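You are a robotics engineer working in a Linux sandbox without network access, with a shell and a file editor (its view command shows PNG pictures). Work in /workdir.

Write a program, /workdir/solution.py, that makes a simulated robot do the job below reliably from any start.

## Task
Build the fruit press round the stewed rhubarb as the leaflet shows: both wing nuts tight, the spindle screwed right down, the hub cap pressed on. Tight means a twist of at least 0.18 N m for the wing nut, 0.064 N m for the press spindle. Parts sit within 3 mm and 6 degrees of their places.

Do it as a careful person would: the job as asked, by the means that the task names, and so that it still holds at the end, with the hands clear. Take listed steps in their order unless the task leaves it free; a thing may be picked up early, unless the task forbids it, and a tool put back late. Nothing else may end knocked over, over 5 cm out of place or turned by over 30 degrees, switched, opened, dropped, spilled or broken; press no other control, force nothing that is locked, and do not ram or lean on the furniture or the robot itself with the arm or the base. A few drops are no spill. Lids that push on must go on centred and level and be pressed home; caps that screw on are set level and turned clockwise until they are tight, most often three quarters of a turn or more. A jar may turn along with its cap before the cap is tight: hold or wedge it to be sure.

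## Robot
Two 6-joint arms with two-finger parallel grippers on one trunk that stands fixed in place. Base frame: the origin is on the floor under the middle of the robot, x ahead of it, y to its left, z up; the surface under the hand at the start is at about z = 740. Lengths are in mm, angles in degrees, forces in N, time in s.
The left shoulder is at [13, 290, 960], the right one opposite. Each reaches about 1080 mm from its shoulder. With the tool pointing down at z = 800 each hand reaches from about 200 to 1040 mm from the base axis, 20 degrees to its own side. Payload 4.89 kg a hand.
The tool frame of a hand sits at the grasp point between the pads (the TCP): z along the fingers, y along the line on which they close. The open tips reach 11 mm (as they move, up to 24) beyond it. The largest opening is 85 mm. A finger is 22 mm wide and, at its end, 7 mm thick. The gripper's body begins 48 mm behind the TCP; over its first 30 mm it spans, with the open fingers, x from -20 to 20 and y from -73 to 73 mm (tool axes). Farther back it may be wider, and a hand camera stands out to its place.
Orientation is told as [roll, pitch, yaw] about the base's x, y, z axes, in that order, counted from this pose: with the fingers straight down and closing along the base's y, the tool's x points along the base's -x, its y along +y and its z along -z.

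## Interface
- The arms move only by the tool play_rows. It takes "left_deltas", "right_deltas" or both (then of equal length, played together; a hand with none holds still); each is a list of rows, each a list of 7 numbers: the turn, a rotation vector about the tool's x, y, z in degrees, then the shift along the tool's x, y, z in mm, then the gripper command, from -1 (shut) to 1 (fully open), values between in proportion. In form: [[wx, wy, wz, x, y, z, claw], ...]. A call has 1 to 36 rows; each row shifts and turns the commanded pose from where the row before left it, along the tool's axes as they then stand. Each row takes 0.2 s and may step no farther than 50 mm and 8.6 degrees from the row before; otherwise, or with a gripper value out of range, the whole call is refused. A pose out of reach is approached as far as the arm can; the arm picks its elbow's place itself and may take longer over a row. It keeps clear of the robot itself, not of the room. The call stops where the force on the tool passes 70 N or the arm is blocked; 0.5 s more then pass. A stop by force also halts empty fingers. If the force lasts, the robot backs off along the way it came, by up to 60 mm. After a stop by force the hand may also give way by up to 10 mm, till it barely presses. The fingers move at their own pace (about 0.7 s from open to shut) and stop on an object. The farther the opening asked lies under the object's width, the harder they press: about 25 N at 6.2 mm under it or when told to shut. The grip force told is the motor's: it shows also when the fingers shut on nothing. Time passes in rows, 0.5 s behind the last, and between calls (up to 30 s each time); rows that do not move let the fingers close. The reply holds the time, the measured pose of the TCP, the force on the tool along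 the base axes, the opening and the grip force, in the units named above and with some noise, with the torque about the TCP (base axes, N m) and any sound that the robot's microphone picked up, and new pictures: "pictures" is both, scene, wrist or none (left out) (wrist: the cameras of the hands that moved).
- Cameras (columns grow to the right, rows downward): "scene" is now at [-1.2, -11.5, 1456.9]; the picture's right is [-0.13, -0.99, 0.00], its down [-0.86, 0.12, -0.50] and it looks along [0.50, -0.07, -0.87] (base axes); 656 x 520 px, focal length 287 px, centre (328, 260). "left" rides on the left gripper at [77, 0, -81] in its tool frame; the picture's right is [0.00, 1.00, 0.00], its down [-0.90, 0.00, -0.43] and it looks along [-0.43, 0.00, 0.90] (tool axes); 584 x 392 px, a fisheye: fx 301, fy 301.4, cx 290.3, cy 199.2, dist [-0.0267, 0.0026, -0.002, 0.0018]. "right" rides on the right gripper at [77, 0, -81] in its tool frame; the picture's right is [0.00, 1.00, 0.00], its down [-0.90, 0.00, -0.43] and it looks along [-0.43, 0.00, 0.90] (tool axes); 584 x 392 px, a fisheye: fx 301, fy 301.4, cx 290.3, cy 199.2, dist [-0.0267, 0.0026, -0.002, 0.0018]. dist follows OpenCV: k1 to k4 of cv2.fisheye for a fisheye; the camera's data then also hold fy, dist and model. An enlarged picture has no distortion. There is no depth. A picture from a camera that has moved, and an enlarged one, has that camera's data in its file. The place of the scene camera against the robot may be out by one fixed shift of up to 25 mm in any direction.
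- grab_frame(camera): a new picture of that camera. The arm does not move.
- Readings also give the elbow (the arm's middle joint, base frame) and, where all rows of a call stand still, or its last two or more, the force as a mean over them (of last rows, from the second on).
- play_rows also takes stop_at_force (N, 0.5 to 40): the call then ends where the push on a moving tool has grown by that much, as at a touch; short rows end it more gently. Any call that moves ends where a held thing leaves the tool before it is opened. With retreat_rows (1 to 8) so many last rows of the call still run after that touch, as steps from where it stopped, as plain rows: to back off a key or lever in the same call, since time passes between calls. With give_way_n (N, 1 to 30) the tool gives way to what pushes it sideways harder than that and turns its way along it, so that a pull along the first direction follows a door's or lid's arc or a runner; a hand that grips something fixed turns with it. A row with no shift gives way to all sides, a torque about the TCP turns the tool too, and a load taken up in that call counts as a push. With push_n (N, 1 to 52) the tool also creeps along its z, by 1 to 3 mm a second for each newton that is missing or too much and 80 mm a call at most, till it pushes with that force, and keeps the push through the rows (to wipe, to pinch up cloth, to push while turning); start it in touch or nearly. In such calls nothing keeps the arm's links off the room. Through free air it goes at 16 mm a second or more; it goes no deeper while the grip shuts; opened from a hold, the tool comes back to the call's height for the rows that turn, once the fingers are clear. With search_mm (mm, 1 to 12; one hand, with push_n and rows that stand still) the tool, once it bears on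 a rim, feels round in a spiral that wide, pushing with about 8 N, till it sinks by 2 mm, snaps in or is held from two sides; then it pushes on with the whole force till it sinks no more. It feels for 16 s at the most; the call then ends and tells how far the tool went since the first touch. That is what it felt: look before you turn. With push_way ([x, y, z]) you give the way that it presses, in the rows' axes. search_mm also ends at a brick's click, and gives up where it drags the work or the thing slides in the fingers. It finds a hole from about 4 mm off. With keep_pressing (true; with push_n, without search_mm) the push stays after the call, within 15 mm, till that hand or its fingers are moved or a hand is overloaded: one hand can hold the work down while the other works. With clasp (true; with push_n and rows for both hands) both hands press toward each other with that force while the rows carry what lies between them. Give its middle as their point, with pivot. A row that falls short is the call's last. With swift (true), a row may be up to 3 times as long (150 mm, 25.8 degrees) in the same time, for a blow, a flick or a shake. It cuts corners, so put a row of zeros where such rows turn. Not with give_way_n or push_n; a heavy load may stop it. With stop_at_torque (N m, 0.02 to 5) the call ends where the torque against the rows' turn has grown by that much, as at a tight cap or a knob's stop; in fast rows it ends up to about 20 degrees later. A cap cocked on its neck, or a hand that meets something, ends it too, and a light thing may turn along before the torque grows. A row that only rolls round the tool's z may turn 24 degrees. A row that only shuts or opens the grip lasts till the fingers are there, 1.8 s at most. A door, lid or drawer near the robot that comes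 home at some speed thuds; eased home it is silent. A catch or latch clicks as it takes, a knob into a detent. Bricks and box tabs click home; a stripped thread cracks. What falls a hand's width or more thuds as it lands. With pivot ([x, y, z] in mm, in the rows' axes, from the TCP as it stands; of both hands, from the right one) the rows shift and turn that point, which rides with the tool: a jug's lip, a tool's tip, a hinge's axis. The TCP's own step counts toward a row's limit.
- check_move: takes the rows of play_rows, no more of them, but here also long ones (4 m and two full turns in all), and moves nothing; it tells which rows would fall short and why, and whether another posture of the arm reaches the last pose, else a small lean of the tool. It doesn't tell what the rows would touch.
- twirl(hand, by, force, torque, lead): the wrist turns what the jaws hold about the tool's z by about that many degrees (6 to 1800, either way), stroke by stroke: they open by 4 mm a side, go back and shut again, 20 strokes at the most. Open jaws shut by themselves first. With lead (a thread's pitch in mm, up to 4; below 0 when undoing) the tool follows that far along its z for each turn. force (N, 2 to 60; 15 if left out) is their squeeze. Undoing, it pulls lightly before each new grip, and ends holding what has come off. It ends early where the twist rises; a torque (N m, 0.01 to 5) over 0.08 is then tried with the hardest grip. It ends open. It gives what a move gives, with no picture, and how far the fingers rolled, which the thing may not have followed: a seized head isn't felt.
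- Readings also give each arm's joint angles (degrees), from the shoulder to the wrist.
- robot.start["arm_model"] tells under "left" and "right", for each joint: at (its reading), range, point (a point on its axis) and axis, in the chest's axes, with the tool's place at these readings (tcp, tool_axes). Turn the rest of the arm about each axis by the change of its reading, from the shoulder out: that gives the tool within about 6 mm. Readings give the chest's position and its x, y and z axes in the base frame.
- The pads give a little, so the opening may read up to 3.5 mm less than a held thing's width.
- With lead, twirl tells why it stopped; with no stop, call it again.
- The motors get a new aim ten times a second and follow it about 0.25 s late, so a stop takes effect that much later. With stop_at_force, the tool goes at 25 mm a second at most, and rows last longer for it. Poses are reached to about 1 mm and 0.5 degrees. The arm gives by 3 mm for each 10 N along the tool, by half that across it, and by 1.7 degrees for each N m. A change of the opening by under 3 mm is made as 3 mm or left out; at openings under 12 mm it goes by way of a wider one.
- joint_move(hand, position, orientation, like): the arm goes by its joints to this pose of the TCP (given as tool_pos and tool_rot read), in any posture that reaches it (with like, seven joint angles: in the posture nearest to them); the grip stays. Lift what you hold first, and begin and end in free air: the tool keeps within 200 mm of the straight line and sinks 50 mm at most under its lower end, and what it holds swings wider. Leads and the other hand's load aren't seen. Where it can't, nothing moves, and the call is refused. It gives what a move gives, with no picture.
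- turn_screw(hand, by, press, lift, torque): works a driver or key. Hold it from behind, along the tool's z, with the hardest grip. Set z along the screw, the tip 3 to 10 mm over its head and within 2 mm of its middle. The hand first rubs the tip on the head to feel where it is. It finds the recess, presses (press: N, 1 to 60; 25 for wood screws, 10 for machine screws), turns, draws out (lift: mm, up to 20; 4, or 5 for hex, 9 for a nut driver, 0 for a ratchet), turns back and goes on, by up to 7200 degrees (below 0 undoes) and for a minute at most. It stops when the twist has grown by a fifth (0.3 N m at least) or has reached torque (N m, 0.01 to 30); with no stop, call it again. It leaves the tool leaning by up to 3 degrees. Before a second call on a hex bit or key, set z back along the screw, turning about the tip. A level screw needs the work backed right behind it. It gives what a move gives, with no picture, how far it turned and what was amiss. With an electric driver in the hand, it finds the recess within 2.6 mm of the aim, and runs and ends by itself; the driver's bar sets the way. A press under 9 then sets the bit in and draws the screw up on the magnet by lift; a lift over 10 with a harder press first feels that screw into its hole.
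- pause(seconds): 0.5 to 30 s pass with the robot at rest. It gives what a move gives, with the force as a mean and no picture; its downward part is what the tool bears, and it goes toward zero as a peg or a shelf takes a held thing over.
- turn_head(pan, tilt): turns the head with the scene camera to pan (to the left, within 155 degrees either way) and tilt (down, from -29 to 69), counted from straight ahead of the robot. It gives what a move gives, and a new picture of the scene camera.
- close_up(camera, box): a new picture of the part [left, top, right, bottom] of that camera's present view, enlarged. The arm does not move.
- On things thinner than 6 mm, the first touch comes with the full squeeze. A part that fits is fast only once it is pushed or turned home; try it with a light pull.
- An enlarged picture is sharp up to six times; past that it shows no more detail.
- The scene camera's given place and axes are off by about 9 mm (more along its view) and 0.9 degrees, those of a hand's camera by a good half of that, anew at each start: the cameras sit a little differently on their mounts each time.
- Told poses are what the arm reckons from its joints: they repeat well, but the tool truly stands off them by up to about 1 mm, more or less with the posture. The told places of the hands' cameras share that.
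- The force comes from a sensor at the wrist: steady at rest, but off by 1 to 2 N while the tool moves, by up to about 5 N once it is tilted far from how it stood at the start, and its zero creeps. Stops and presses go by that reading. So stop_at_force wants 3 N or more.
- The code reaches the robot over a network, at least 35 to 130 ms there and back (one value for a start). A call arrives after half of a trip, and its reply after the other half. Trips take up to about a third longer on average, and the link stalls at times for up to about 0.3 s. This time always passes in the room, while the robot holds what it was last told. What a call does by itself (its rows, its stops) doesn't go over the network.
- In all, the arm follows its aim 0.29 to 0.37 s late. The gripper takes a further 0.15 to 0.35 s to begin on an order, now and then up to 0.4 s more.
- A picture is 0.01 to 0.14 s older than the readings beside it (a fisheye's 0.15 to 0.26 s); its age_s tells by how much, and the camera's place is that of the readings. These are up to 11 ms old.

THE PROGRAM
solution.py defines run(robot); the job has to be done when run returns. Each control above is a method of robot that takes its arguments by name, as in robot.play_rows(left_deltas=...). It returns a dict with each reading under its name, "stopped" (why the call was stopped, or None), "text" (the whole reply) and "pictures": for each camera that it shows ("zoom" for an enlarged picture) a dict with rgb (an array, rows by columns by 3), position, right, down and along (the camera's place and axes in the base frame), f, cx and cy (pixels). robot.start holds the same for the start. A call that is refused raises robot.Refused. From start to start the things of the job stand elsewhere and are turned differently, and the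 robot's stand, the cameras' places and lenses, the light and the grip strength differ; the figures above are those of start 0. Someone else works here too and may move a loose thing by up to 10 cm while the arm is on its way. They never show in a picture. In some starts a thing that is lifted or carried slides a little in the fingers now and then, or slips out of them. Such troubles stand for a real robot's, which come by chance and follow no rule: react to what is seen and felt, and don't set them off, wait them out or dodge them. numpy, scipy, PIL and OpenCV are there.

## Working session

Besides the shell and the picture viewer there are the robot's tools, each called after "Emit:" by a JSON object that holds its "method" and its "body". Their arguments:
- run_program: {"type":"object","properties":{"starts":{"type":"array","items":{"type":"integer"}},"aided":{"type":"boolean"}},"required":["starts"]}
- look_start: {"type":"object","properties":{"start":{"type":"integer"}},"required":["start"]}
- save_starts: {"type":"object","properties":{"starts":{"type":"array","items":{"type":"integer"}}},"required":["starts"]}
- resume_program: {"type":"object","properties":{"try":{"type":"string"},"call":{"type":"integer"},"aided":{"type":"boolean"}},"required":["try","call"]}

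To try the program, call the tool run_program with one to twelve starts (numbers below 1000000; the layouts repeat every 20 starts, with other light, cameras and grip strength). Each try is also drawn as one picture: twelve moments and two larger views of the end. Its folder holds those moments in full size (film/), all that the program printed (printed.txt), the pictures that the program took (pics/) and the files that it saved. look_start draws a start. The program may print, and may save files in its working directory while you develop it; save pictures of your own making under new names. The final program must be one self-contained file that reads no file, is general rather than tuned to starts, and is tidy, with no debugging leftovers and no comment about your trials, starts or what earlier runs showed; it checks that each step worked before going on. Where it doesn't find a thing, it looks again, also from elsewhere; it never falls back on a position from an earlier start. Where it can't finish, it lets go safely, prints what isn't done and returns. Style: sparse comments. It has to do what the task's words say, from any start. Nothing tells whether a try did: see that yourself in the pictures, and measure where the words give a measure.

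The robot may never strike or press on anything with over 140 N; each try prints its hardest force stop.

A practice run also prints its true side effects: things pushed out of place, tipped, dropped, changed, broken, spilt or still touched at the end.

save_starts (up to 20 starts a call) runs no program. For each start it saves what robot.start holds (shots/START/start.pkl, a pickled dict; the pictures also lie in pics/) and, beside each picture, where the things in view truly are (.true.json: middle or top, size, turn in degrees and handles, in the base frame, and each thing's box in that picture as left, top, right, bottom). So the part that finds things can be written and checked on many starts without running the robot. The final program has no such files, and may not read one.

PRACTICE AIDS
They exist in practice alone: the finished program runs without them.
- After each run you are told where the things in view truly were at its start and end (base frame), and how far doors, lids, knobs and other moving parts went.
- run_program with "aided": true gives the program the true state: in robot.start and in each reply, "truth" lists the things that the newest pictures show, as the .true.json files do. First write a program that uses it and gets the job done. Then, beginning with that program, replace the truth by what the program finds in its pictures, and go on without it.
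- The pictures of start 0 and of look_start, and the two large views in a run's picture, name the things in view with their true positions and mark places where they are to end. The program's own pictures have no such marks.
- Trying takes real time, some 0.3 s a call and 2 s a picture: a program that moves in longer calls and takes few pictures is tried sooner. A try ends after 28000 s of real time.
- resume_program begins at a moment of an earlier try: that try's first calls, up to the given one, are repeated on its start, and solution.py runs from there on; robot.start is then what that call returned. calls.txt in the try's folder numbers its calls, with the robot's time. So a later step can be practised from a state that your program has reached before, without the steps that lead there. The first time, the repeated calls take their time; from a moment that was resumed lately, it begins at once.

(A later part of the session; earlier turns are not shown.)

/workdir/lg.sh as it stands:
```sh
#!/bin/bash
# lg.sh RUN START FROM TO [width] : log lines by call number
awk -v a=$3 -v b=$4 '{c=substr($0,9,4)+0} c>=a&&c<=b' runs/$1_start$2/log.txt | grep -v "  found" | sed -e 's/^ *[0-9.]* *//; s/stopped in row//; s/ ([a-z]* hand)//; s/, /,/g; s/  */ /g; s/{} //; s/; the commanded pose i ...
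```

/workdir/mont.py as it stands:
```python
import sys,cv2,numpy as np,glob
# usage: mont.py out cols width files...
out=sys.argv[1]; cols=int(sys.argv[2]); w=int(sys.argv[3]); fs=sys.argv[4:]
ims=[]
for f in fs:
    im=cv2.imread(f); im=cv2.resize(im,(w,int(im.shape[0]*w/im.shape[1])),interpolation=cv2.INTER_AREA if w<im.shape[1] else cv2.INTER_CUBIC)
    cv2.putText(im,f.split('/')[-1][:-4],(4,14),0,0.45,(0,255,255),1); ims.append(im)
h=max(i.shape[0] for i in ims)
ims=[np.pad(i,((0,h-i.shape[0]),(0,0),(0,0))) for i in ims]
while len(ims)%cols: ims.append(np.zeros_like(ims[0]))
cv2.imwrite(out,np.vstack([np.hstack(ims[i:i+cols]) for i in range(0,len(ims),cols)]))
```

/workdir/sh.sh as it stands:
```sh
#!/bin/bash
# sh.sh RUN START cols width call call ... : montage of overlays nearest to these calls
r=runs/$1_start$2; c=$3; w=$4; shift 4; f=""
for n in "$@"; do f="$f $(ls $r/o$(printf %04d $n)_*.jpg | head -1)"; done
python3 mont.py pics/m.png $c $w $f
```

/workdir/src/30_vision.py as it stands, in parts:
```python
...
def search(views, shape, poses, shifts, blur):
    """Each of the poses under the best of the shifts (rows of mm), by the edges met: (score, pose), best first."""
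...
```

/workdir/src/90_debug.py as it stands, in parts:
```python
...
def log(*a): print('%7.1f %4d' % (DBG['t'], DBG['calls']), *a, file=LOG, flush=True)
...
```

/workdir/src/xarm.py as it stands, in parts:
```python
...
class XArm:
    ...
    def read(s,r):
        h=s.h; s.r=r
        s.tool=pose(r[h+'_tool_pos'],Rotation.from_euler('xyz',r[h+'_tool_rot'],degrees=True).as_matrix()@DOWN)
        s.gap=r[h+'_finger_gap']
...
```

```bash
cd /workdir && ./lg.sh 020 128 356 372 190; for s in 120 123 125 126 127 129 133; do awk '/=== STEP 9/,/=== STEP 10/' runs/020_start$s/log.txt | grep -A0 -E "stop_at_force" | sed 's/STOP stopped in row/STOP/; s/(right hand).*//' | cut -c22-170; done; ./sh.sh 020 135 4 400 484 494 497 412
```

```text
356 . r 6 {force: 3.5} [600.6,-10.3,776.8] [0.2,0.3,-89.9] F [-0.6,-0.6,-0.1] T [0.08,-0.09,-0.02] gap 41.5 0.1 
357 . r 1 [600.2,-10.3,776.7] [0.2,0.3,-89.9] F [-1.0,-0.2,-0.5] T [-0.02,0.08,-0.03] gap 33.9 22.4 
358 . r 5 [600.0,-10.8,802.0] [0.2,0.3,-89.9] F [-0.1,-0.3,-5.0] T [0.03,-0.02,-0.04] gap 33.9 22.3 
359 hold 0.90 shift [-0.1 0.1 0.5] turn [ 0. 0.1 -0. ] gap 33.9
359 - put right
361 . r 10 [439.9,-11.4,994.2] [0.2,0.3,-89.9] F [0.8,-0.1,-5.0] T [0.01,0.11,-0.02] gap 33.9 21.5 
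362 . r 5 [439.8,-11.4,974.4] [0.2,0.3,-89.9] F [-0.3,-0.1,-4.4] T [0.02,-0.05,0.0] gap 33.9 22.3 
363 hold 0.87 shift [-0. 0.1 0.8] turn [ 0.2 0.1 -0.1] gap 33.9
363 - lower right
364 . r 3 [439.9,-9.7,968.5] [0.7,-0.2,-89.9] F [0.0,-0.6,-4.9] T [0.08,-0.01,-0.01] gap 33.9 22.1 
365 . r 3 [441.2,-9.8,962.8] [0.3,0.1,-89.9] F [-0.2,-0.5,-4.3] T [0.07,-0.04,-0.02] gap 33.9 22.2 
366 . r 11 {force: 15} [441.1,-9.7,946.4] [0.3,0.1,-90.0] F [-0.1,-0.6,-4.2] T [0.05,0.04,-0.06] gap 33.9 22.3 STOP 8: the force on the tool changed by as much as was asked; the commanded po
367 . r 2 {push_n: 10,search_mm: 4,push_way: [-0.0017453283658983088,-0.005235955856592641,0.9999847691815926]} [440.8,-10.2,938.0] [0.4,0.6,-89.9] F [0.4,0.3,-3.6] T [0.03,-0.05,0.02] gap 3
368 . r 5 {force: 15} [440.8,-10.2,937.9] [0.4,0.6,-89.9] F [-0.4,-0.2,-2.3] T [0.15,-0.04,0.02] gap 33.9 21.7 STOP 4: the force on the tool changed by as much as was asked; the commanded po
368 TROUBLE in lower : the cross beam does not go down
368 - recover right
369 . r 6 [441.5,-10.3,973.6] [0.5,0.7,-89.9] F [-0.1,-0.5,-0.8] T [0.08,0.0,-0.02] gap 0.0 15.9 STOP 6: the held thing left the tool
370 . r 1 [441.5,-10.3,973.7] [0.4,0.6,-89.9] F [0.4,-0.8,-0.7] T [0.11,0.05,-0.02] gap 0.0 15.8 
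371 . r 1 [441.5,-10.2,973.7] [0.4,0.6,-89.9] F [0.6,-0.6,-0.6] T [0.07,0.08,-0.03] gap 41.2 0.1 
 6 {'stop_at_force': 3.5} [499.8, -59.7, 777.7] [-3.4, -0.3, 90.0] F [0.8, -0.9, 0.5] T [0.1, 0.1, 0.01] gap 41.2 0.1  

 11 {'stop_at_force': 15} [339.7, -59.8, 928.3] [-1.1, 0.3, 90.4] F [0.8, -1.1, -2.2] T [0.2, 0.14, -0.02] gap 34.0 30.7 STOP 11 
 6 {'stop_at_force': 3.5} [800.1, -59.1, 777.8] [1.8, -0.3, -90.2] F [-0.2, -1.3, 0.5] T [0.21, -0.03, 0.01] gap 42.0 0.1  

 11 {'stop_at_force': 15} [639.3, -58.3, 927.8] [1.2, -0.3, -90.3] F [-2.1, -2.3, 10.0] T [0.05, 0.06, 0.16] gap 34.0 37.8  
 6 {'stop_at_force': 3.5} [616.2, -44.5, 778.2] [1.9, 0.8, -74.0] F [0.3, -0.3, 1.0] T [0.03, 0.04, -0.01] gap 41.6 0.0  

 11 {'stop_at_force': 15} [440.3, -59.3, 948.5] [1.1, 0.6, -90.4] F [-1.0, -0.1, -1.1] T [-0.23, -0.1, -0.04] gap 34.0 40.4 STOP 8 

 2 {'stop_at_force': 15} [440.3, -60.3, 928.2] [0.8, 0.4, -89.9] F [-1.9, -1.4, 9.3] T [-0.16, 0.16, -0.01] gap 34.0 40.4  
 6 {'stop_at_force': 3.5} [650.1, 40.4, 776.4] [0.3, 0.1, 90.0] F [-0.3, -0.5, 0.6] T [0.06, -0.02, 0.01] gap 41.2 0.0  

 11 {'stop_at_force': 15} [490.1, 39.9, 926.7] [0.4, 0.0, 89.9] F [0.5, -0.6, -1.9] T [0.12, 0.0, 0.01] gap 34.0 41.1 STOP 11 
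 6 {'stop_at_force': 3.5} [504.5, 18.3, 777.5] [0.0, 0.7, 69.1] F [-0.1, -0.3, 0.3] T [0.05, 0.0, 0.0] gap 41.9 0.1  

 11 {'stop_at_force': 15} [341.4, -9.0, 927.8] [0.2, 0.2, 89.9] F [1.2, -0.1, -1.3] T [0.12, 0.12, 0.0] gap 34.1 39.1 STOP 11 
 6 {'stop_at_force': 3.5} [499.4, -110.4, 776.3] [0.3, 0.2, -89.8] F [0.2, -0.3, -0.2] T [0.05, 0.04, 0.0] gap 41.2 0.0  

 11 {'stop_at_force': 15} [339.8, -110.9, 937.7] [0.5, 0.9, -90.3] F [0.2, -0.3, -2.2] T [0.07, -0.02, -0.01] gap 34.0 30.4 STOP 10 

 2 {'stop_at_force': 15} [339.1, -110.4, 926.7] [0.9, -1.6, -89.8] F [-0.3, -0.2, -2.1] T [0.19, -0.01, -0.01] gap 34.0 30.4 STOP 2 
 6 {'stop_at_force': 3.5} [595.6, 17.8, 777.5] [2.0, 0.5, -82.3] F [-1.0, -0.1, -0.1] T [-0.02, -0.16, 0.01] gap 41.2 0.1  

 11 {'stop_at_force': 15} [439.7, -10.4, 928.5] [1.0, -0.4, -89.9] F [-2.0, 0.0, 8.6] T [0.1, 0.05, -0.01] gap 34.0 29.4  
```

View /workdir/pics/m.png

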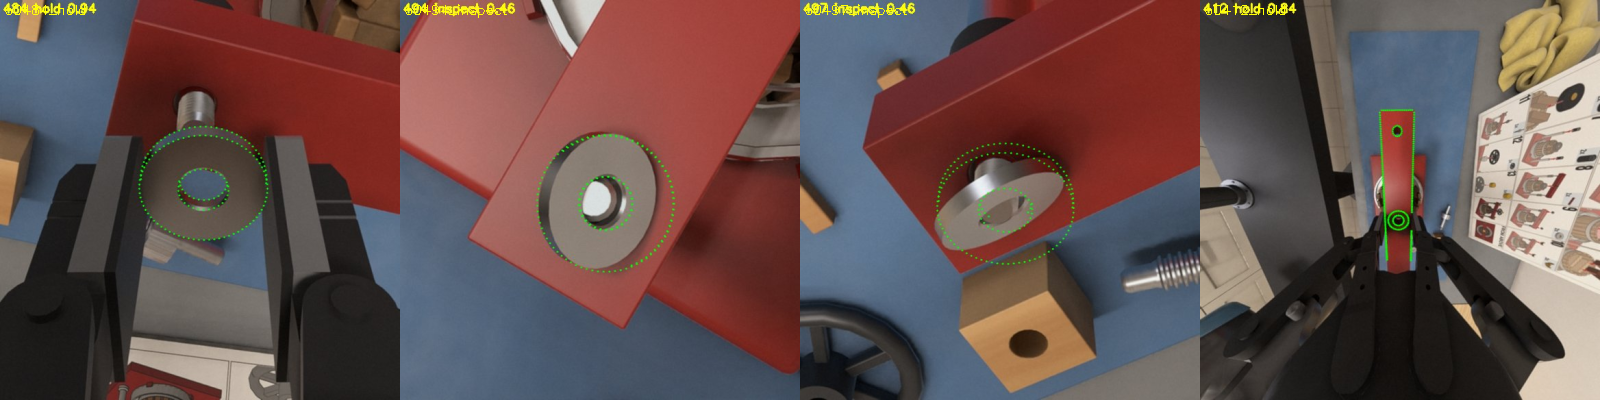

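```bash
cd /workdir && awk '/=== STEP 12/,/=== STEP 14/' runs/020_start125/log.txt | grep -v "      \. " | grep -v take_for | cut -c9-170 | head -60; grep -A22 -m1 SURVEY runs/020_start125/log.txt > /dev/null; grep "  found" runs/020_start125/log.txt | cut -c22-100
```

```text
 432 === STEP 12 wing nut wall 1394 cpu 112
 439 inspect wing nut 0.71 [ 448.8 -353.   757.7] tilt 88.7 yaw 146.1 moved 3.3 16.3 miss 384.5 -183.8 88.8 roll -14
 443 last look 0.93 [ 449.3 -353.   757.7] tilt 88.8 yaw 146.4 moved 0.4 0.3
 446 - pressed level [ 449.3 -353.   757.7] tilt 88.8 yaw 146.7 roll -0
 452 inspect wing nut 0.90 [ 453.  -355.7  756.9] tilt 89.8 yaw 145.7 moved 4.7 14.9 miss 387.5 -184.8 89.8 roll 15
 452 - pick right
 452 plan right pinch [ 0.  0. 17.] facing 1 lean 0 depth 1.3 aside 0 wing nut [ 462.6 -341.7  774.3] tilt 180.0 yaw 55.7
 456 last look 0.87 [ 453.  -356.4  758.5] tilt 89.8 yaw 146.6 moved 0.7 1.0
 463 TROUBLE in pick : the fingers missed the wing nut
 463 - recover right
 475 inspect wing nut 0.90 [ 440.7 -351.4  749.4] tilt 0.3 yaw -23.7 moved 16.1 176.3 miss 391.7 -181.4 0.3 roll -0
 475 - pick right
 475 plan right pinch [ 0.  0. 17.] facing 0 lean 0 depth 8 aside 0 wing nut [ 440.7 -351.4  781.7] tilt 180.0 yaw 66.3
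 479 last look 0.90 [ 440.6 -350.5  750.3] tilt 0.0 yaw -23.5 moved 0.9 0.2
 486 hold 0.91 shift [-0.2 -0.1 -0.2] turn [-0.3 -0.6  0.3] gap 42.0
 486 - put right
 491 hold 0.95 shift [-0.1  0.  -0.1] turn [-0.1 -0.  -0.1] gap 42.0
 491 - lower right
 494 - start_thread right
 505 inspect wing nut 0.95 [440.8  40.1 928.8] tilt 0.7 yaw -34.8 moved 1.4 0.7 miss 0.4 -2.0 0.6 roll 0
 505 - screw_down right
 585 - tighten right
 626 inspect wing nut 0.90 [441.2  39.5 922.5] tilt 2.6 yaw 58.1 moved 0.7 156.3 miss 0.5 -8.3 2.5 roll -2
 626 === STEP 13 wing nut wall 2163 cpu 155
 633 inspect wing nut 0.89 [ 481.7 -454.7  757.9] tilt 91.0 yaw -155.1 moved 2.7 16.6 miss 287.5 -184.1 90.9 roll -17
 637 last look 0.96 [ 481.5 -454.9  757.9] tilt 90.9 yaw -155.1 moved 0.2 0.1
 640 - pressed level [ 481.5 -454.9  757.9] tilt 90.9 yaw -155.4 roll -0
 646 inspect wing nut 0.86 [ 486.2 -452.7  757.6] tilt 88.9 yaw -154.7 moved 5.2 13.8 miss 286.1 -183.9 88.9 roll 14
 646 - pick right
 646 - nudge right
 646 - recover right
 652 inspect wing nut 0.93 [ 486.  -452.5  757.5] tilt 88.8 yaw -155.0 moved 1.0 2.6 miss 285.9 -184.0 88.7 roll 16
 656 last look 0.95 [ 486.2 -453.   757.6] tilt 88.8 yaw -154.8 moved 0.5 0.3
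 659 - pressed level [ 486.2 -453.   757.6] tilt 88.8 yaw -155.1 roll 0
 665 inspect wing nut 0.83 [ 486.2 -452.4  757.9] tilt 88.8 yaw -154.0 moved 0.7 12.6 miss 285.8 -183.6 88.7 roll 13
 665 - pick right
 665 - nudge right
 665 - recover right
 671 inspect wing nut 0.93 [ 486.1 -452.4  758.2] tilt 88.9 yaw -154.4 moved 0.3 3.0 miss 285.8 -183.4 88.8 roll 16
 675 last look 0.93 [ 486.3 -452.6  758.2] tilt 88.9 yaw -154.4 moved 0.3 0.1
 678 - pressed level [ 486.3 -452.6  758.2] tilt 88.9 yaw -154.7 roll 0
 684 inspect wing nut 0.86 [ 486.3 -452.7  757.9] tilt 89.2 yaw -154.5 moved 0.3 13.2 miss 286.0 -183.7 89.1 roll 13
 684 - pick right
 684 - nudge right
 684 - recover right
 690 inspect wing nut 0.94 [ 486.1 -452.7  757.8] tilt 89.0 yaw -154.9 moved 0.6 3.0 miss 286.0 -183.7 89.0 roll 16
 694 last look 0.95 [ 486.2 -452.7  757.9] tilt 89.0 yaw -154.7 moved 0.1 0.2
 697 - pressed level [ 486.2 -452.7  757.9] tilt 89.0 yaw -155.0 roll 0
 703 inspect wing nut 0.92 [ 481.5 -454.9  757.6] tilt 89.2 yaw -155.2 moved 5.2 17.3 miss 287.7 -184.0 89.2 roll -17
 703 - pick right
 703 - nudge right
 703 - recover right
 709 inspect wing nut 0.95 [ 481.5 -455.1  757.4] tilt 89.7 yaw -155.0 moved 1.1 0.7 miss 287.8 -184.3 89.7 roll -18
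 713 last look 0.95 [ 481.5 -455.1  757.4] tilt 89.8 yaw -155.1 moved 0.1 0.1
 716 - pressed level [ 481.5 -455.1  757.4] tilt 89.8 yaw -155.0 roll -0
 722 inspect wing nut 0.88 [ 486.3 -452.6  757.8] tilt 89.0 yaw -154.1 moved 5.4 13.7 miss 286.1 -183.8 89.0 roll 14
 722 - pick right
 722 - nudge right
 722 - recover right
 728 inspect wing nut 0.96 [ 486.  -452.7  757.5] tilt 88.9 yaw -154.8 moved 1.0 2.4 miss 286.0 -184.1 88.8 roll 16
juice pan [426.7 161.5 760.6] tilt 1 yaw -20
basket [580.2 165.8 785.9] tilt 1 yaw 10
cross beam [617.  -43.2 759.7] tilt 1 yaw 106
hand wheel [ 585.9 -339.7  759.5] tilt 1 yaw 30
pressure pad [ 379.  -329.   756.6] tilt 2 yaw -0
half-round board [492.6 311.8 765.4] tilt 1 yaw 94
half-round board [592.5 319.  764.7] tilt 1 yaw -72
pressing block [ 359.3 -441.3  759.3] tilt 1 yaw 94
pressing block [ 347.5 -232.8  758.7] tilt 1 yaw 45
spindle stand [ 590.8 -239.6  766.1] tilt 2 yaw 0
spindle [ 554.1 -223.   765.1] tilt 92 yaw -23
washer [ 496.  -229.8  759. ] tilt 3 yaw -0
washer [ 496.  -290.   759.3] tilt 1 yaw 0
hub cap [ 508.7 -504.   746.9] tilt 4 yaw -0
wing nut [ 479.2 -443.5  758.3] tilt 90 yaw -155
wing nut [ 457.1 -346.1  758.3] tilt 91 yaw 147
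spacer collar [ 576.9 -450.2  759.8] tilt 4 yaw 0
spacer collar [ 404.2 -498.   749.6] tilt 94 yaw 166
washer rest [ 492.9 -441.   753.4] tilt 1 yaw 91
```

```bash
cd /workdir && awk '/=== STEP 12/,/=== STEP 14/' runs/020_start138/log.txt | grep -v "      \. " | grep -v take_for | grep -v -E "found (hand|spindle|hub|washer)" | cut -c9-170 | head -70
```

```text
 432 === STEP 12 wing nut wall 1354 cpu 119
 439 inspect wing nut 0.90 [ 445.7 -278.   757.1] tilt 90.9 yaw 41.7 moved 0.3 16.0 miss 376.0 -183.8 90.9 roll 17
 443 last look 0.98 [ 445.7 -278.2  757.1] tilt 90.9 yaw 41.6 moved 0.2 0.1
 446 - pressed level [ 445.7 -278.2  757.1] tilt 90.9 yaw 41.9 roll 0
 452 inspect wing nut 0.94 [ 449.5 -274.4  757.5] tilt 89.9 yaw 42.0 moved 5.5 16.7 miss 372.4 -183.2 89.9 roll -17
 452 - pick right
 452 plan right pinch [ 0.  0. 17.] facing 1 lean 0 depth 1.3 aside 0 wing nut [ 460.9 -287.   772.8] tilt 180.0 yaw -48.0
 456 last look 0.95 [ 450.2 -274.3  757.5] tilt 89.9 yaw 41.1 moved 0.6 0.9
 465 hold 0.96 shift [-0.2 -0.2 -0.4] turn [ 0.   0.  -0.2] gap 41.0
 465 - put right
 469 hold 0.98 shift [-0.   0.1 -0.1] turn [-0.3 -0.6 -0.4] gap 40.7
 469 - lower right
 485 inspect wing nut 0.96 [ 400.3 -345.   749.3] tilt 0.6 yaw 2.3 moved 38.8 148.4 miss 436.4 -180.6 0.7 roll 1
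 485 - pick right
 485 plan right pinch [ 0.  0. 17.] facing 0 lean 0 depth 8 aside 0 wing nut [ 400.2 -344.9  780.8] tilt 180.0 yaw 92.3
 489 last look 0.97 [ 400.6 -344.9  749.3] tilt 0.0 yaw 2.4 moved 0.4 0.1
 496 hold 0.96 shift [ 0.1 -0.1  0. ] turn [-0.2 -0.3  0. ] gap 42.2
 496 - put right
 502 hold 0.95 shift [ 0.1 -0.1 -0. ] turn [-0.  1. -0.] gap 42.2
 502 - lower right
 505 - start_thread right
 516 inspect wing nut 0.95 [439.7  89.9 928.3] tilt 1.4 yaw -35.1 moved 0.5 1.6 miss 0.4 -1.6 1.4 roll -1
 516 - screw_down right
 596 - tighten right
 633 inspect wing nut 0.90 [439.8  89.4 921.7] tilt 1.8 yaw -119.2 moved 0.5 23.5 miss 0.4 -8.1 1.8 roll 2
 633 === STEP 13 wing nut wall 2160 cpu 156
 639 inspect wing nut 0.90 [ 530.1 -391.6  757. ] tilt 90.3 yaw -31.1 moved 2.3 16.3 miss 302.6 -183.8 90.3 roll 16
 643 last look 0.98 [ 529.7 -391.7  757.1] tilt 90.3 yaw -31.2 moved 0.4 0.1
 646 - pressed level [ 529.7 -391.7  757.1] tilt 90.3 yaw -31.1 roll 0
 652 inspect wing nut 0.93 [ 534.4 -394.3  757.7] tilt 90.0 yaw -31.1 moved 5.5 17.3 miss 306.4 -183.0 90.0 roll -17
 652 - pick right
 652 plan right pinch [ 0.  0. 17.] facing 1 lean 0 depth 1.3 aside 0 wing nut [ 525.7 -408.8  772.5] tilt 180.0 yaw -121.1
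 656 last look 0.97 [ 534.7 -394.6  757.6] tilt 89.9 yaw -31.6 moved 0.4 0.5
 664 hold 0.93 shift [-0.1  0.4 -0.3] turn [ 0.2 -0.  -0.6] gap 41.0
 664 - put right
 668 hold 0.96 shift [ 0.1 -0.2  0.2] turn [ 0.1  0.3 -0.4] gap 40.7
 668 - lower right
 678 inspect wing nut 0.00 [ 446.3 -372.9  752.3] tilt 26.2 yaw -178.4 moved 0.0 0.0 miss 258.0 -178.8 26.2 roll -8
 678 SURVEY
 684 - HUBS
 700   found wing nut [ 468.4 -452.5  748.6] tilt 123 yaw 21
 709 inspect wing nut 0.98 [ 465.3 -443.8  753.5] tilt 123.2 yaw 20.0 moved 1.0 1.1 miss 343.2 -193.2 123.2 roll 1
 709 - pick right
 709 plan right pinch [ 0.  0. 17.] facing 0 lean 0 depth 2 aside 0 wing nut [ 470.3 -457.2  764.5] tilt 180.0 yaw 110.0
 713 last look 0.97 [ 465.5 -443.8  753.6] tilt 123.2 yaw 20.0 moved 0.2 0.1
 720 hold 0.96 shift [-0.2 -0.1 -0.6] turn [-0.2 -0.5 -0.1] gap 42.2
 720 - put right
 724 hold 0.95 shift [0.2 0.1 0.1] turn [-0.   0.  -0.1] gap 42.2
 724 - lower right
 734 inspect wing nut 0.89 [ 442.9 -357.8  756.9] tilt 89.2 yaw -1.4 moved 2.5 12.4 miss 258.4 -183.7 89.2 roll 13
 738 last look 0.80 [ 442.9 -357.6  756.9] tilt 89.2 yaw -1.3 moved 0.3 0.0
 741 - pressed level [ 442.9 -357.6  756.9] tilt 89.2 yaw -1.5 roll 0
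 747 inspect wing nut 0.94 [ 448.4 -357.9  756.6] tilt 90.3 yaw -2.0 moved 5.5 16.7 miss 258.5 -184.2 90.3 roll -17
 747 - pick right
 747 plan right pinch [ 0.  0. 17.] facing 1 lean 0 depth 1.3 aside 0 wing nut [ 447.7 -374.9  772.7] tilt 180.0 yaw -92.0
 751 last look 0.94 [ 448.3 -357.9  757.6] tilt 90.3 yaw -2.1 moved 0.1 0.1
 760 hold 0.95 shift [ 0.   0.3 -0. ] turn [ 0.2  1.3 -0.4] gap 40.7
 760 - put right
 764 hold 0.94 shift [-0.   0.2 -0. ] turn [-0.   0.2 -0.2] gap 40.7
 764 - lower right
 774 inspect wing nut 0.00 [ 444.2 -373.   752.1] tilt 26.0 yaw 151.7 moved 0.0 0.0 miss 258.1 -178.9 26.0 roll -7
 774 SURVEY
 794   found wing nut [ 411.9 -446.8  748.2] tilt 89 yaw -8
 803 inspect wing nut 0.86 [ 413.  -435.3  748.2] tilt 90.8 yaw -1.8 moved 0.8 14.1 miss 336.9 -192.7 90.8 roll 12
 807 last look 0.91 [ 412.7 -435.4  748.2] tilt 90.8 yaw -1.8 moved 0.4 0.0
 810 - pressed level [ 412.7 -435.4  748.2] tilt 90.8 yaw -1.6 roll 0
 816 inspect wing nut 0.90 [ 412.6 -435.1  748.9] tilt 90.3 yaw -1.8 moved 0.7 14.2 miss 336.8 -192.0 90.3 roll 14
 816 - pick right
 816 plan right pinch [ 0.  0. 17.] facing 1 lean 0 depth 1.3 aside 0 wing nut [ 412.  -452.1  764.2] tilt 180.0 yaw -91.8
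 820 last look 0.84 [ 413.1 -435.   748.2] tilt 90.2 yaw -1.3 moved 0.6 0.5
```

```bash
cd /workdir && ./lg.sh 020 138 664 678 170; ./lg.sh 020 138 820 850 170;  awk '/=== STEP 13/,/=== STEP 14/' runs/020_start138/log.txt | grep -E "found wing|inspect|last look" | cut -c9-130 | sed -n '17,40p'
```

```text
664 hold 0.93 shift [-0.1 0.4 -0.3] turn [ 0.2 -0. -0.6] gap 41.0
664 - put right
666 . r 24 [447.1,-378.2,853.0] [-1.4,64.0,-74.0] F [1.5,2.2,0.8] T [-0.23,0.07,0.3] gap 40.7 36.3 
667 . r 6 [446.9,-378.4,792.4] [-1.3,64.0,-73.9] F [1.4,2.9,1.1] T [-0.3,0.03,0.34] gap 40.7 36.3 
668 hold 0.96 shift [ 0.1 -0.2 0.2] turn [ 0.1 0.3 -0.4] gap 40.7
668 - lower right
669 . r 3 [447.8,-378.3,791.1] [-1.6,63.5,-74.7] F [1.1,2.6,1.2] T [-0.35,0.02,0.26] gap 40.7 36.7 
670 . r 6 {force: 4} [447.8,-378.2,774.3] [-1.6,63.5,-74.7] F [1.1,2.6,1.7] T [-0.33,-0.01,0.28] gap 25.1 1.6 STOP 6: the force on the tool changed by as much as was aske
671 . r 1 [447.7,-378.0,774.5] [-1.6,63.5,-74.7] F [1.0,2.5,1.7] T [-0.31,0.0,0.27] gap 48.6 0.1 
672 . r 5 [456.5,-408.7,789.9] [-1.6,63.6,-74.7] F [0.7,2.2,1.0] T [-0.19,0.01,0.18] gap 48.6 0.0 
674 . r 11 [469.9,-393.0,844.4] [0.1,25.7,-45.3] F [1.2,0.3,0.5] T [0.0,0.12,0.07] gap 85.1 0.0 
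677 . r 10 [429.1,-359.6,849.0] [0.0,-9.5,-30.1] F [-0.1,0.9,-0.5] T [-0.12,-0.04,-0.05] gap 85.1 0.2 
678 inspect wing nut 0.00 [ 446.3 -372.9 752.3] tilt 26.2 yaw -178.4 moved 0.0 0.0 miss 258.0 -178.8 26.2 roll -8
678 SURVEY
820 last look 0.84 [ 413.1 -435. 748.2] tilt 90.2 yaw -1.3 moved 0.6 0.5
821 . r 3 [412.7,-451.8,783.8] [-0.1,0.0,88.7] F [-0.4,0.4,0.1] T [0.0,-0.04,0.0] gap 49.0 0.1 
822 . r 5 {force: 3.5} [412.9,-451.7,764.4] [-0.1,0.0,88.7] F [-0.6,0.2,0.1] T [0.0,-0.07,0.0] gap 49.0 0.1 
823 . r 1 [412.9,-451.7,764.4] [-0.1,0.0,88.7] F [-0.6,0.1,-0.2] T [0.0,-0.06,-0.01] gap 44.5 0.0 
824 . r 1 [412.7,-451.8,765.2] [0.0,0.0,88.7] F [-1.2,0.5,3.4] T [-0.02,-0.06,-0.01] gap 39.5 1.2 
825 . r 1 [412.7,-452.0,764.0] [0.0,0.0,88.8] F [-0.3,0.5,0.0] T [-0.03,-0.06,-0.02] gap 4.2 34.7 STOP 1: the held thing left the tool
826 . r 1 [412.8,-452.0,764.0] [0.0,0.0,88.8] F [-0.3,0.4,-0.2] T [-0.05,-0.03,-0.03] gap 4.2 34.9 
827 . r 1 [413.2,-452.0,764.2] [0.0,0.0,88.8] F [-0.6,0.8,0.1] T [-0.1,-0.08,-0.02] gap 49.8 0.1 
828 . r 4 [413.6,-451.8,788.9] [0.0,0.0,88.8] F [-0.2,0.3,-0.7] T [-0.01,-0.03,-0.01] gap 49.8 0.1 
828 TROUBLE in pick : the fingers missed the wing nut
828 - recover right
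830 . r 9 [404.5,-411.9,829.9] [0.0,25.6,104.8] F [-0.5,0.5,-0.7] T [-0.06,-0.04,-0.01] gap 85.1 0.0 
833 . r 11 [409.1,-463.9,835.3] [0.3,-9.5,74.9] F [-1.1,0.9,-0.6] T [-0.07,-0.1,-0.03] gap 85.1 0.0 
836 . r 11 [406.2,-397.3,834.5] [0.2,25.6,105.1] F [0.1,0.6,-0.7] T [-0.12,0.01,-0.04] gap 85.1 0.1 
839 . r 11 [410.4,-448.8,839.5] [-0.3,-9.3,75.0] F [-1.1,1.5,-0.5] T [-0.2,-0.12,-0.05] gap 85.1 0.0 
840 inspect wing nut 0.68 [ 414.2 -430.9 743.2] tilt 5.0 yaw 88.3 moved 6.6 108.8 miss 322.5 -186.7 5.0 roll 5
840 - pick right
840 plan right pinch [ 0. 0. 17.] facing 0 lean 0 depth 8 aside 0 wing nut [ 414.1 -433.6 774.6] tilt 175.0 yaw 178.3
842 . r 15 [414.3,-434.4,835.4] [5.1,0.1,-1.7] F [-0.5,0.3,-0.2] T [-0.01,-0.06,0.01] gap 49.0 0.2 
843 . r 6 [414.8,-434.7,795.5] [5.1,0.0,-1.7] F [-0.7,0.8,-0.4] T [-0.08,-0.09,0.0] gap 49.0 0.1 
844 last look 0.29 [ 414.2 -430.9 743.2] tilt 5.0 yaw 88.3 moved 0.0 0.0
844 TROUBLE in pick : the wing nut has moved
844 - recover right
846 . r 11 [440.1,-455.2,835.4] [-0.3,25.6,-45.1] F [-0.2,0.5,0.2] T [-0.04,0.0,0.06] gap 85.1 0.1 
849 . r 10 [398.9,-421.8,841.3] [-0.2,-9.4,-29.8] F [0.3,0.9,-0.4] T [-0.11,0.05,-0.03] gap 85.1 0.0 
850 inspect wing nut 0.51 [ 414.9 -430.7 738.2] tilt 5.4 yaw 87.1 moved 5.1 1.7 miss 322.3 -191.8 5.4 roll 5
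850 SURVEY
 816 inspect wing nut 0.90 [ 412.6 -435.1  748.9] tilt 90.3 yaw -1.8 moved 0.7 14.2 miss 336.8 -192.0 90.3 roll 14
 820 last look 0.84 [ 413.1 -435.   748.2] tilt 90.2 yaw -1.3 moved 0.6 0.5
 840 inspect wing nut 0.68 [ 414.2 -430.9  743.2] tilt 5.0 yaw 88.3 moved 6.6 108.8 miss 322.5 -186.7 5.0 roll 5
 844 last look 0.29 [ 414.2 -430.9  743.2] tilt 5.0 yaw 88.3 moved 0.0 0.0
 850 inspect wing nut 0.51 [ 414.9 -430.7  738.2] tilt 5.4 yaw 87.1 moved 5.1 1.7 miss 322.3 -191.8 5.4 roll 5
 870   found wing nut [ 413.2 -444.4  748.3] tilt 96 yaw 90
 885 inspect wing nut 0.57 [ 414.8 -430.6  738.5] tilt 5.9 yaw 87.8 moved 21.6 98.2 miss 322.3 -191.5 5.9 roll 6
 905   found wing nut [ 417.7 -421.2  755.1] tilt 119 yaw 162
 920 inspect wing nut 0.66 [ 414.7 -431.2  738.9] tilt 3.9 yaw 87.4 moved 21.5 134.4 miss 322.5 -191.1 3.9 roll 3
 924 last look 0.32 [ 414.7 -431.2  738.9] tilt 3.9 yaw 87.4 moved 0.0 0.0
 930 inspect wing nut 0.56 [ 415.1 -430.4  738.6] tilt 6.2 yaw 87.4 moved 1.0 2.4 miss 322.1 -191.4 6.2 roll 6
 952   found wing nut [ 415.1 -430.5  756.8] tilt 122 yaw -74
 961 inspect wing nut 0.48 [ 414.5 -430.9  738.9] tilt 4.5 yaw 87.2 moved 25.7 169.3 miss 322.4 -191.1 4.6 roll 5
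1001   found wing nut [ 413.2 -426.1  757.1] tilt 87 yaw -32
1014 inspect wing nut 0.61 [ 414.8 -431.2  739.2] tilt 2.8 yaw 86.9 moved 22.7 135.8 miss 322.3 -190.7 2.8 roll 2
1034   found wing nut [ 418.2 -439.6  753. ] tilt 124 yaw 88
1049 inspect wing nut 0.63 [ 414.2 -430.   738.3] tilt 6.4 yaw 87.7 moved 23.3 124.1 miss 321.9 -191.7 6.4 roll 6
1071   found wing nut [ 412.3 -426.2  751. ] tilt 124 yaw -52
1080 inspect wing nut 0.46 [ 414.3 -429.8  739.1] tilt 4.1 yaw 87.1 moved 20.9 155.1 miss 321.3 -190.9 4.1 roll 4
1120   found wing nut [ 413.2 -444.4  748.2] tilt 95 yaw 89
1133 inspect wing nut 0.62 [ 414.9 -430.4  739.2] tilt 7.2 yaw 87.4 moved 21.1 97.6 miss 322.3 -190.8 7.2 roll 7
1153   found wing nut [ 418.1 -431.1  754.2] tilt 124 yaw 116
1162 inspect wing nut 0.48 [ 414.3 -430.8  738.6] tilt 4.0 yaw 87.7 moved 22.5 126.7 miss 322.2 -191.4 4.0 roll 4
1185   found wing nut [ 410.6 -425.   758.9] tilt 87 yaw -30
```

```bash
cd /workdir && ./sh.sh 020 138 4 400 837 840 844 847 850 668 820 917
```

```text
(no output)
```

View /workdir/pics/m.png

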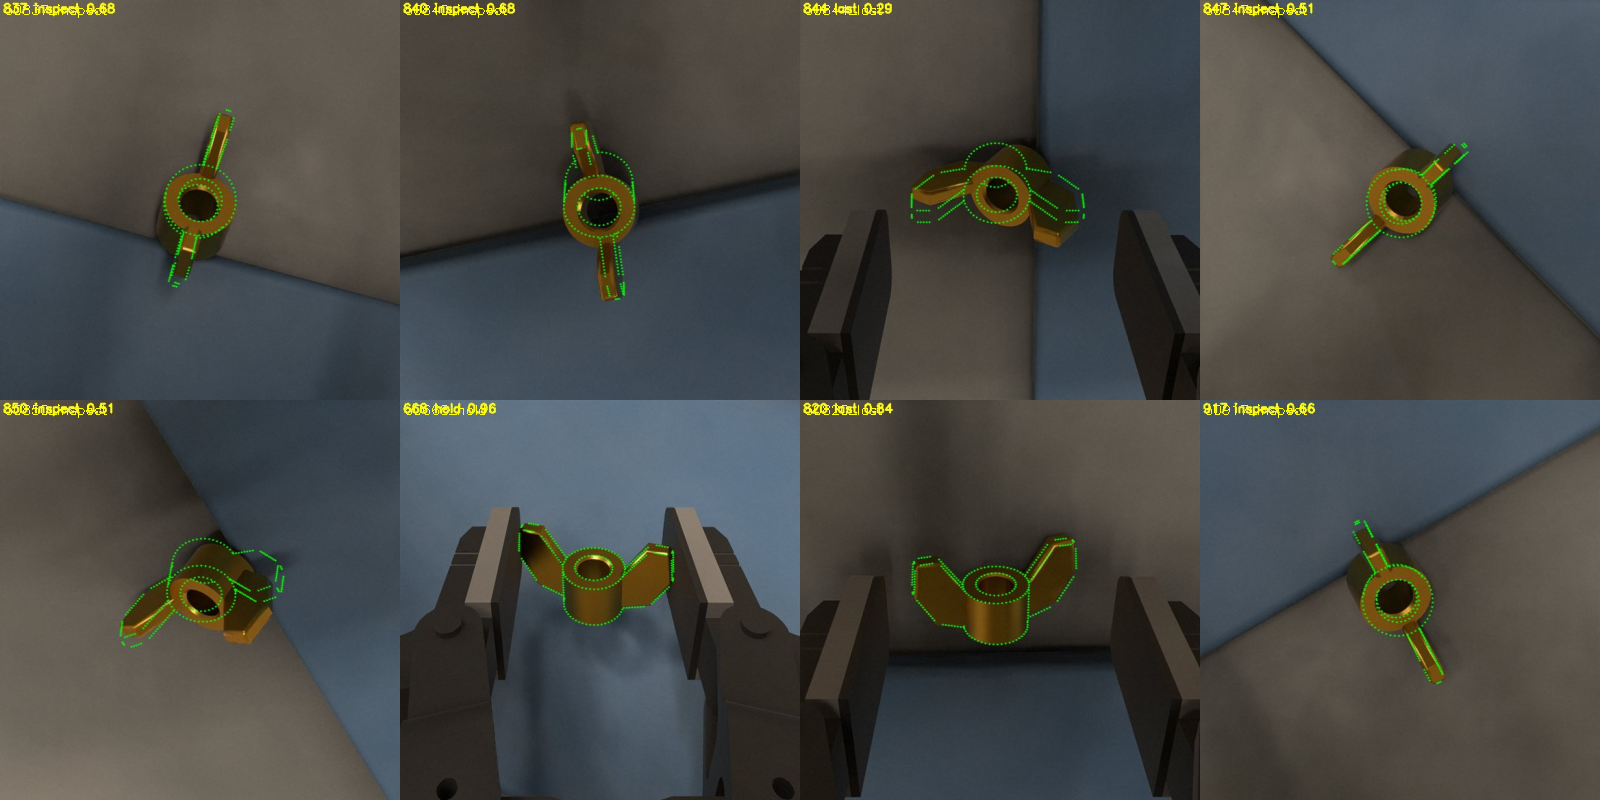

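```bash
cd /workdir && cat > t_nuts.py <<'E'
import sys,glob,re
for run in sys.argv[1:]:
  for d in sorted(glob.glob('runs/%s_start*'%run),key=lambda d:int(d.split('start')[1])):
    L=open(d+'/log.txt').read().split('\n'); on=False; out=[]; mode=''
    for l in L:
        b=l[13:]
        if b.startswith('=== STEP'): on='wing nut' in b; out.append('\n     #') if on else 0
        if not on: continue
        m=re.match(r'inspect wing nut (\S+) \[(.*?)\] tilt (\S+) yaw \S+ moved (\S+) .* roll (\S+)',b)
        if m:
            z=float(m.group(2).split()[2])
            if z<800: out.append('(t%.0f r%s%s%s)'%(float(m.group(3)),m.group(5),' m%.0f'%float(m.group(4)) if mode=='put' else '',' LOST' if float(m.group(1))<.64 else ''))
            mode=''
        elif b.startswith('- pressed'): out.append('LEV')
        elif b.startswith('plan'): m=re.search(r'pinch \[.* (\S+)\] facing \d+ lean (\S+) depth (\S+) aside (\S+)',b); out.append('P%s/l%s/d%s/a%s'%m.groups()); mode='pick'
        elif b.startswith('- nudge'): out.append('NUDGE')
        elif b.startswith('- lower'): mode='put'
        elif 'TROUBLE' in b: out.append('!'+b.split(':')[-1].strip()[:22].replace('the ',''))
        elif mode=='put' and 'stop_at_force' in b: out.append('low g%s'%re.search(r'gap (\S+ \S+)',b).group(1).replace(' ','/'))
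    print(d.split('start')[1],' '.join(out)[:900])
E
python3 t_nuts.py 019 020
```

```text
101 
     # (t88 r17) LEV (t89 r18) P17./l0/d1.3/a0 low g19.5/0.0 (t1 r0 m47) P17./l0/d8/a0 low g41.9/39.4 
     # (t123 r-0) P17./l0/d3/a-4 low g41.9/38.7 (t89 r13 m3) LEV (t92 r-17) P17./l0/d1.3/a0 low g17.9/2.1 (t1 r1 m4) P17./l0/d8/a0 low g41.9/39.3
102 
     # (t89 r16) P17./l0/d1.3/a0 P17./l0/d1.3/a0 P9./l12/d5/a2 !fingers missed the (t91 r18) P17./l0/d1.3/a0 P17./l0/d1.3/a0 P9./l-12/d5/a0 P17./l0/d1.3/a0 low g18.9/17.5 (t89 r18 m2) LEV (t90 r-17) P17./l0/d1.3/a0 low g10.9/2.0 (t1 r-0 m14) P17./l0/d8/a0 low g41.9/23.2 
     # (t91 r17) NUDGE (t90 r17) P17./l0/d1.3/a0 P9./l0/d6/a-2 P17./l0/d1.3/a0 P9./l0/d6/a2 P17./l0/d1.3/a0 P9./l-12/d5/a-2 P17./l0/d1.3/a0 P9./l12/d5/a2 NUDGE (t90 r17) LEV (t90 r17) P17./l0/d1.3/a0 P9./l0/d6/a0 P17./l0/d1.3/a0 low g17.9/18.8 (t90 r17 m1) LEV (t91 r18) P17./l0/d1.3/a0 low g19.5/0.0 (t0 r-0 m12) P17./l0/d8/a0 low g41.9/23.5
104 
     # (t91 r-17) LEV (t90 r17) P17./l0/d1.3/a0 low g29.6/0.0 (t0 r0 m18) P17./l0/d8/a0 low g42.0/38.2 
     # (t90 r0) P17./l0/d6/a-4 low g42.0/37.9 (t1 r1 m2) P17./l0/d8/a0 low g42.0/38.2
106 
107 
     # (t90 r16) LEV (t88 r-12) P17./l0/d2/a0 !fingers missed the (t2 r2) P17./l0/d8/a0 low g41.9/37.8 
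     # (t90 r0) P17./l0/d6/a0 P9./l0/d6/a0 P17./l0/d6/a0 P9./l0/d6/a0 P17./l0/d6/a0 P9./l-12/d5/a-2 P17./l0/d6/a0 low g17.5/38.2 !left arm has no wa !left arm has no wa !left arm has no wa !left arm has no wa !left arm has no wa !left arm has no wa !left arm has no wa !left arm has no wa !left arm has no wa !left arm has no wa !left arm has no wa !left arm has no wa !left arm has no wa !left arm has no wa !left arm has no wa !left arm has no wa !left arm has no wa !left arm has no wa !left arm has no wa !left arm has no wa
109 
110 
     # (t90 r-17) LEV (t90 r16) P17./l0/d1.3/a0 low g18.8/2.3 (t1 r1 m25) P17./l0/d8/a0 low g42.0/34.0 
     # (t88 r18) LEV (t89 r18) NUDGE (t91 r-16) LEV (t90 r-16) P17./l0/d1.3/a0 low g29.6/0.4 !part slipped out (t1 r-0 m52) P17./l0/d8/a0 low g42.0/33.6
111 
     # (t88 r17) LEV (t90 r17) P17./l0/d1.3/a0 low g40.8/39.7 (t1 r-1 m2) P17./l0/d8/a0 low g41.9/39.8 
     # (t90 r-18) P17./l0/d1.3/a0 P17./l0/d1.3/a0 P9./l0/d6/a0 P17./l0/d1.3/a0 P9./l-12/d5/a-2 P17./l0/d1.3/a0 P17./l0/d1.3/a0 P17./l0/d1.3/a0 P17./l0/d1.3/a0 NUDGE (t91 r-17) LEV (t88 r-7) P17./l0/d4/a0 !fingers missed the (t124 r1) P17./l0/d2/a0 low g41.9/39.3 (t89 r16 m2) LEV (t89 r-13) P17./l0/d1.3/a0 !held thing left th (t90 r-16) LEV (t89 r-15) P17./l0/d1.3/a0 low g40.3/34.9 (t0 r0 m4) P17./l0/d8/a0 low g41.9/39.5
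112 
     # (t90 r18) LEV (t90 r17) P17./l0/d1.3/a0 low g3.6/27.1 (t1 r-0 m21) P17./l0/d8/a0 low g42.0/29.8 
     # (t91 r17) LEV (t90 r14) P17./l0/d1.3/a0 !fingers missed the (t123 r-0) P17./l0/d2/a0 low g42.0/30.4 (t90 r-13 m4) LEV (t90 r18) P17./l0/d1.3/a0 low g3.6/26.6 (t0 r0 m20) P17./l0/d8/a0 low g42.0/30.6
114 
     # (t89 r17) LEV (t89 r9) P17./l0/d3/a0 !fingers missed the (t89 r11) LEV (t89 r8) P17./l0/d3/a0 !fingers missed the (t1 r-0) NUDGE (t1 r-0) P17./l0/d8/a0 low g42.1/40.6 
     # (t123 r-1) P17./l0/d3/a-2 low g42.1/40.4 (t90 r-11 m3) LEV (t90 r-9) P17./l0/d3/a0 low g29.9/0.1 (t0 r-1 m22) P17./l0/d8/a0 low g42.1/39.9
116 
     # (t90 r17) LEV (t90 r-17) P17./l0/d1.3/a0 low g30.4/0.0 (t0 r-0 m6) P17./l0/d8/a0 low g42.0/20.5 
     # (t89 r-1) P17./l0/d6/a-2 low g42.0/19.9 (t1 r0 m4) P17./l0/d8/a0 low g42.0/20.4
119 
     # (t91 r-18) LEV (t90 r18) P17./l0/d1.3/a0 low g15.8/26.2 (t91 r-12 m22) LEV (t89 r17) P17./l0/d1.3/a0 low g3.6/21.9 (t2 r-2 m19) P17./l0/d8/a0 low g42.1/25.7 
     # (t90 r-1) NUDGE (t90 r-14) LEV (t90 r17) P17./l0/d1.3/a0 low g13.3/8.3 (t0 r-0 m19) P17./l0/d8/a0 low g42.1/25.5
120 
     # (t90 r-17) LEV (t90 r17) P17./l0/d1.3/a0 low g26.0/1.4 (t1 r-0 m10) P17./l0/d8/a0 (t1 r-0) NUDGE (t0 r-0) P17./l0/d8/a0 low g42.0/30.2 
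     # (t1 r-0) P17./l0/d8/a0 low g42.0/29.4
123 
     # (t90 r-16) LEV (t90 r12) P17./l0/d1.3/a0 !fingers missed the (t90 r18) LEV (t90 r16) P17./l0/d1.3/a0 P9./l0/d6/a-2 P17./l0/d1.3/a0 low g17.6/38.1 (t90 r17 m1) LEV (t90 r17) P17./l0/d1.3/a0 low g19.2/0.2 (t0 r-0 m24) P17./l0/d8/a0 low g42.0/36.9 
     # (t89 r12) LEV (t90 r16) P17./l0/d1.3/a0 low g7.2/1.7 (t2 r2 m39) P17./l0/d8/a0 low g42.0/36.2
125 
     # (t89 r-14) LEV (t90 r15) P17./l0/d1.3/a0 !fingers missed the (t0 r-0) P17./l0/d8/a0 low g42.0/39.5 
     # (t91 r-17) LEV (t89 r14) NUDGE (t89 r16) LEV (t89 r13) NUDGE (t89 r16) LEV (t89 r13) NUDGE (t89 r16) LEV (t89 r-17) NUDGE (t90 r-18) LEV (t89 r14) NUDGE (t89 r16) LEV (t90 r-17) NUDGE (t90 r-17) LEV (t90 r-17) NUDGE (t90 r-18) LEV (t89 r14) NUDGE (t89 r15) LEV (t89 r13) NUDGE (t89 r15) LEV (t89 r13) NUDGE !there is no way to gri
126 
     # (t89 r17) LEV (t90 r16) P17./l0/d1.3/a0 low g29.6/0.0 (t0 r0 m4) P17./l0/d8/a0 low g42.0/39.4 
     # (t90 r-1) P17./l0/d6/a0 P9./l0/d6/a0 P17./l0/d6/a0 low g16.4/33.2 (t91 r-17 m3) LEV (t88 r13) P17./l0/d2/a0 !fingers missed the (t89 r16) LEV (t90 r-17) P17./l0/d1.3/a0 low g39.9/35.5 (t1 r1 m4) P17./l0/d8/a0 !held thing left th (t94 r0 LOST) (t90 r16) LEV (t89 r-17) P17./l0/d1.3/a0 low g29.6/0.0 (t1 r-0 m17) P17./l0/d8/a0 low g42.0/39.3
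127 
     # (t91 r12) LEV (t87 r12) P17./l0/d2/a0 !fingers missed the (t123 r-0) P17./l0/d2/a-2 low g41.9/37.1 (t90 r16 m4) LEV (t90 r16) P17./l0/d1.3/a0 low g0.0/27.3 !part slipped out (t0 r-0 m59) P17./l0/d8/a0 low g41.9/37.4 
     # (t91 r-0) P17./l0/d6/a0 P9./l12/d5/a2 P17./l0/d6/a0 low g18.0/39.1 (t90 r-17 m2) LEV (t91 r-17) P17./l0/d1.3/a0 low g9.3/34.5 (t1 r-1 m32) P17./l0/d8/a0 low g41.9/37.2
128 
     # (t89 r16) LEV (t89 r-13) P17./l0/d1.3/a0 low g27.5/0.9 (t0 r-0 m4) P17./l0/d8/a0 low g42.0/19.9 
     # (t91 r-1) P17./l0/d6/a0 P9./l0/d6/a0 P17./l0/d6/a0 low g16.5/20.5 (t90 r-17 m2) LEV (t90 r-15) P17./l0/d1.3/a0 low g15.9/22.3 (t1 r-0 m2) P17./l0/d8/a0 low g42.0/20.5
129 
     # (t0 r0) P17./l0/d8/a0 low g42.0/30.0 
     # (t90 r2) P17./l0/d6/a0 P9./l0/d6/a0 P17./l0/d6/a0 low g16.8/27.9 (t90 r17 m2) LEV (t90 r-16) P17./l0/d1.3/a0 low g19.6/0.1 (t1 r-0 m16) P17./l0/d8/a0 low g42.0/29.9
133 
     # (t91 r-13) LEV (t90 r-13) P17./l0/d1.3/a0 low g29.7/0.0 (t1 r0 m4) P17./l0/d8/a0 low g41.9/28.3 
     # (t90 r-16) LEV (t90 r17) P17./l0/d1.3/a0 low g3.6/23.4 (t1 r-0 m20) P17./l0/d8/a0 low g41.6/26.6
134 
     # (t90 r18) LEV (t89 r-17) P17./l0/d1.3/a0 low g10.4/30.0 (t90 r-18 m33) LEV (t89 r-14) P17./l0/d1.3/a0 !fingers missed the (t1 r1) P17./l0/d4/a0 low g41.2/29.9 
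     # (t127 r-0) P17./l0/d3/a-4 low g41.9/30.4 (t90 r18 m3) LEV (t89 r17) P17./l0/d1.3/a0 low g3.6/26.7 (t1 r-0 m20) P17./l0/d8/a0 low g41.9/30.0
135 
137 
     # (t90 r-17) P17./l0/d1.3/a0 P9./l0/d6/a2 P17./l0/d1.3/a0 low g17.6/40.8 (t90 r-17 m1) LEV (t90 r-17) P17./l0/d1.3/a0 !held thing left th (t90 r14) LEV (t90 r-17) P17./l0/d1.3/a0 low g0.0/32.5 !part slipped out (t123 r0 m49) P17./l0/d2/a0 low g42.0/39.2 (t90 r15 m3) LEV (t90 r-17) P17./l0/d1.3/a0 !fingers missed the (t90 r12) LEV (t90 r16) P17./l0/d1.3/a0 !fingers missed the (t124 r0) NUDGE (t123 r1) P17./l0/d2/a0 low g42.0/38.3 (t89 r17 m3) LEV (t89 r-17) P17./l0/d1.3/a0 low g20.8/1.9 (t90 r15 m34) LEV (t89 r-16) P17./l0/d1.3/a0 low g16.0/40.6 (t1 r-0 m3) P17./l0/d8/a0 low g42.0/39.7 
     # (t123 r0) P17./l0/d2/a0 low g42.0/39.3 (t89 r16 m2) LEV (t89 r17) P17./l0/d1.3/a0 !held thing left th (t88 r16) LEV (t90 r16) P17./l0/d1.3/a0 P9./l0/d6/a0 P17./l0/d1.3/a0 low g16.8/41.0 (t90 r15 m2) LEV (t89 r-16) P17./l0/d1.3/a0 low g29.2/0.0 (t2 r-1 m27) P17./l0/d8/a0 low g42.0/39.6
138 
     # (t91 r17) LEV (t90 r-17) P17./l0/d1.3/a0 low g16.0/1.8 (t1 r1 m39) P17./l0/d8/a0 low g42.2/37.2 
     # (t90 r16) LEV (t90 r-17) P17./l0/d1.3/a0 low g25.1/1.6 (t26 r-8 m0 LOST) (t123 r1) P17./l0/d2/a0 low g42.2/37.3 (t89 r13 m2) LEV (t90 r-17) P17./l0/d1.3/a0 low g16.0/1.2 (t26 r-7 m0 LOST) (t91 r12) LEV (t90 r14) P17./l0/d1.3/a0 !fingers missed the (t5 r5) P17./l0/d8/a0 !wing nut has moved (t5 r5 LOST) (t6 r6 LOST) (t4 r3) P17./l0/d5/a0 !wing nut has moved (t6 r6 LOST) (t4 r5 LOST) (t3 r2 LOST) (t6 r6 LOST) (t4 r4 LOST) (t7 r7 LOST) (t4 r4 LOST) (t4 r4 LOST) (t4 r4) (t3 r-2 LOST) (t4 r4 LOST) (t3 r3 LOST) (t4 r4) P17./l0/d6/a0 !wing nut has moved (t6 r6 LOST) (t5 r4 LOST) (t10 r10 LOST) (t5 r5 LOST) (t4 r3) P17./l0/d4/a0 !wing nut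 has moved (t6 r5 LOST) (t3 r3) P17./l0/d6/a0 !wing nut has moved (t6 r6 LOST) (t3 r3 LOST) (t3 r3 LOST) (t5 r4 LOST) (t6 r5 LOST) (t8 r8 LOST) (t2 r2)
```

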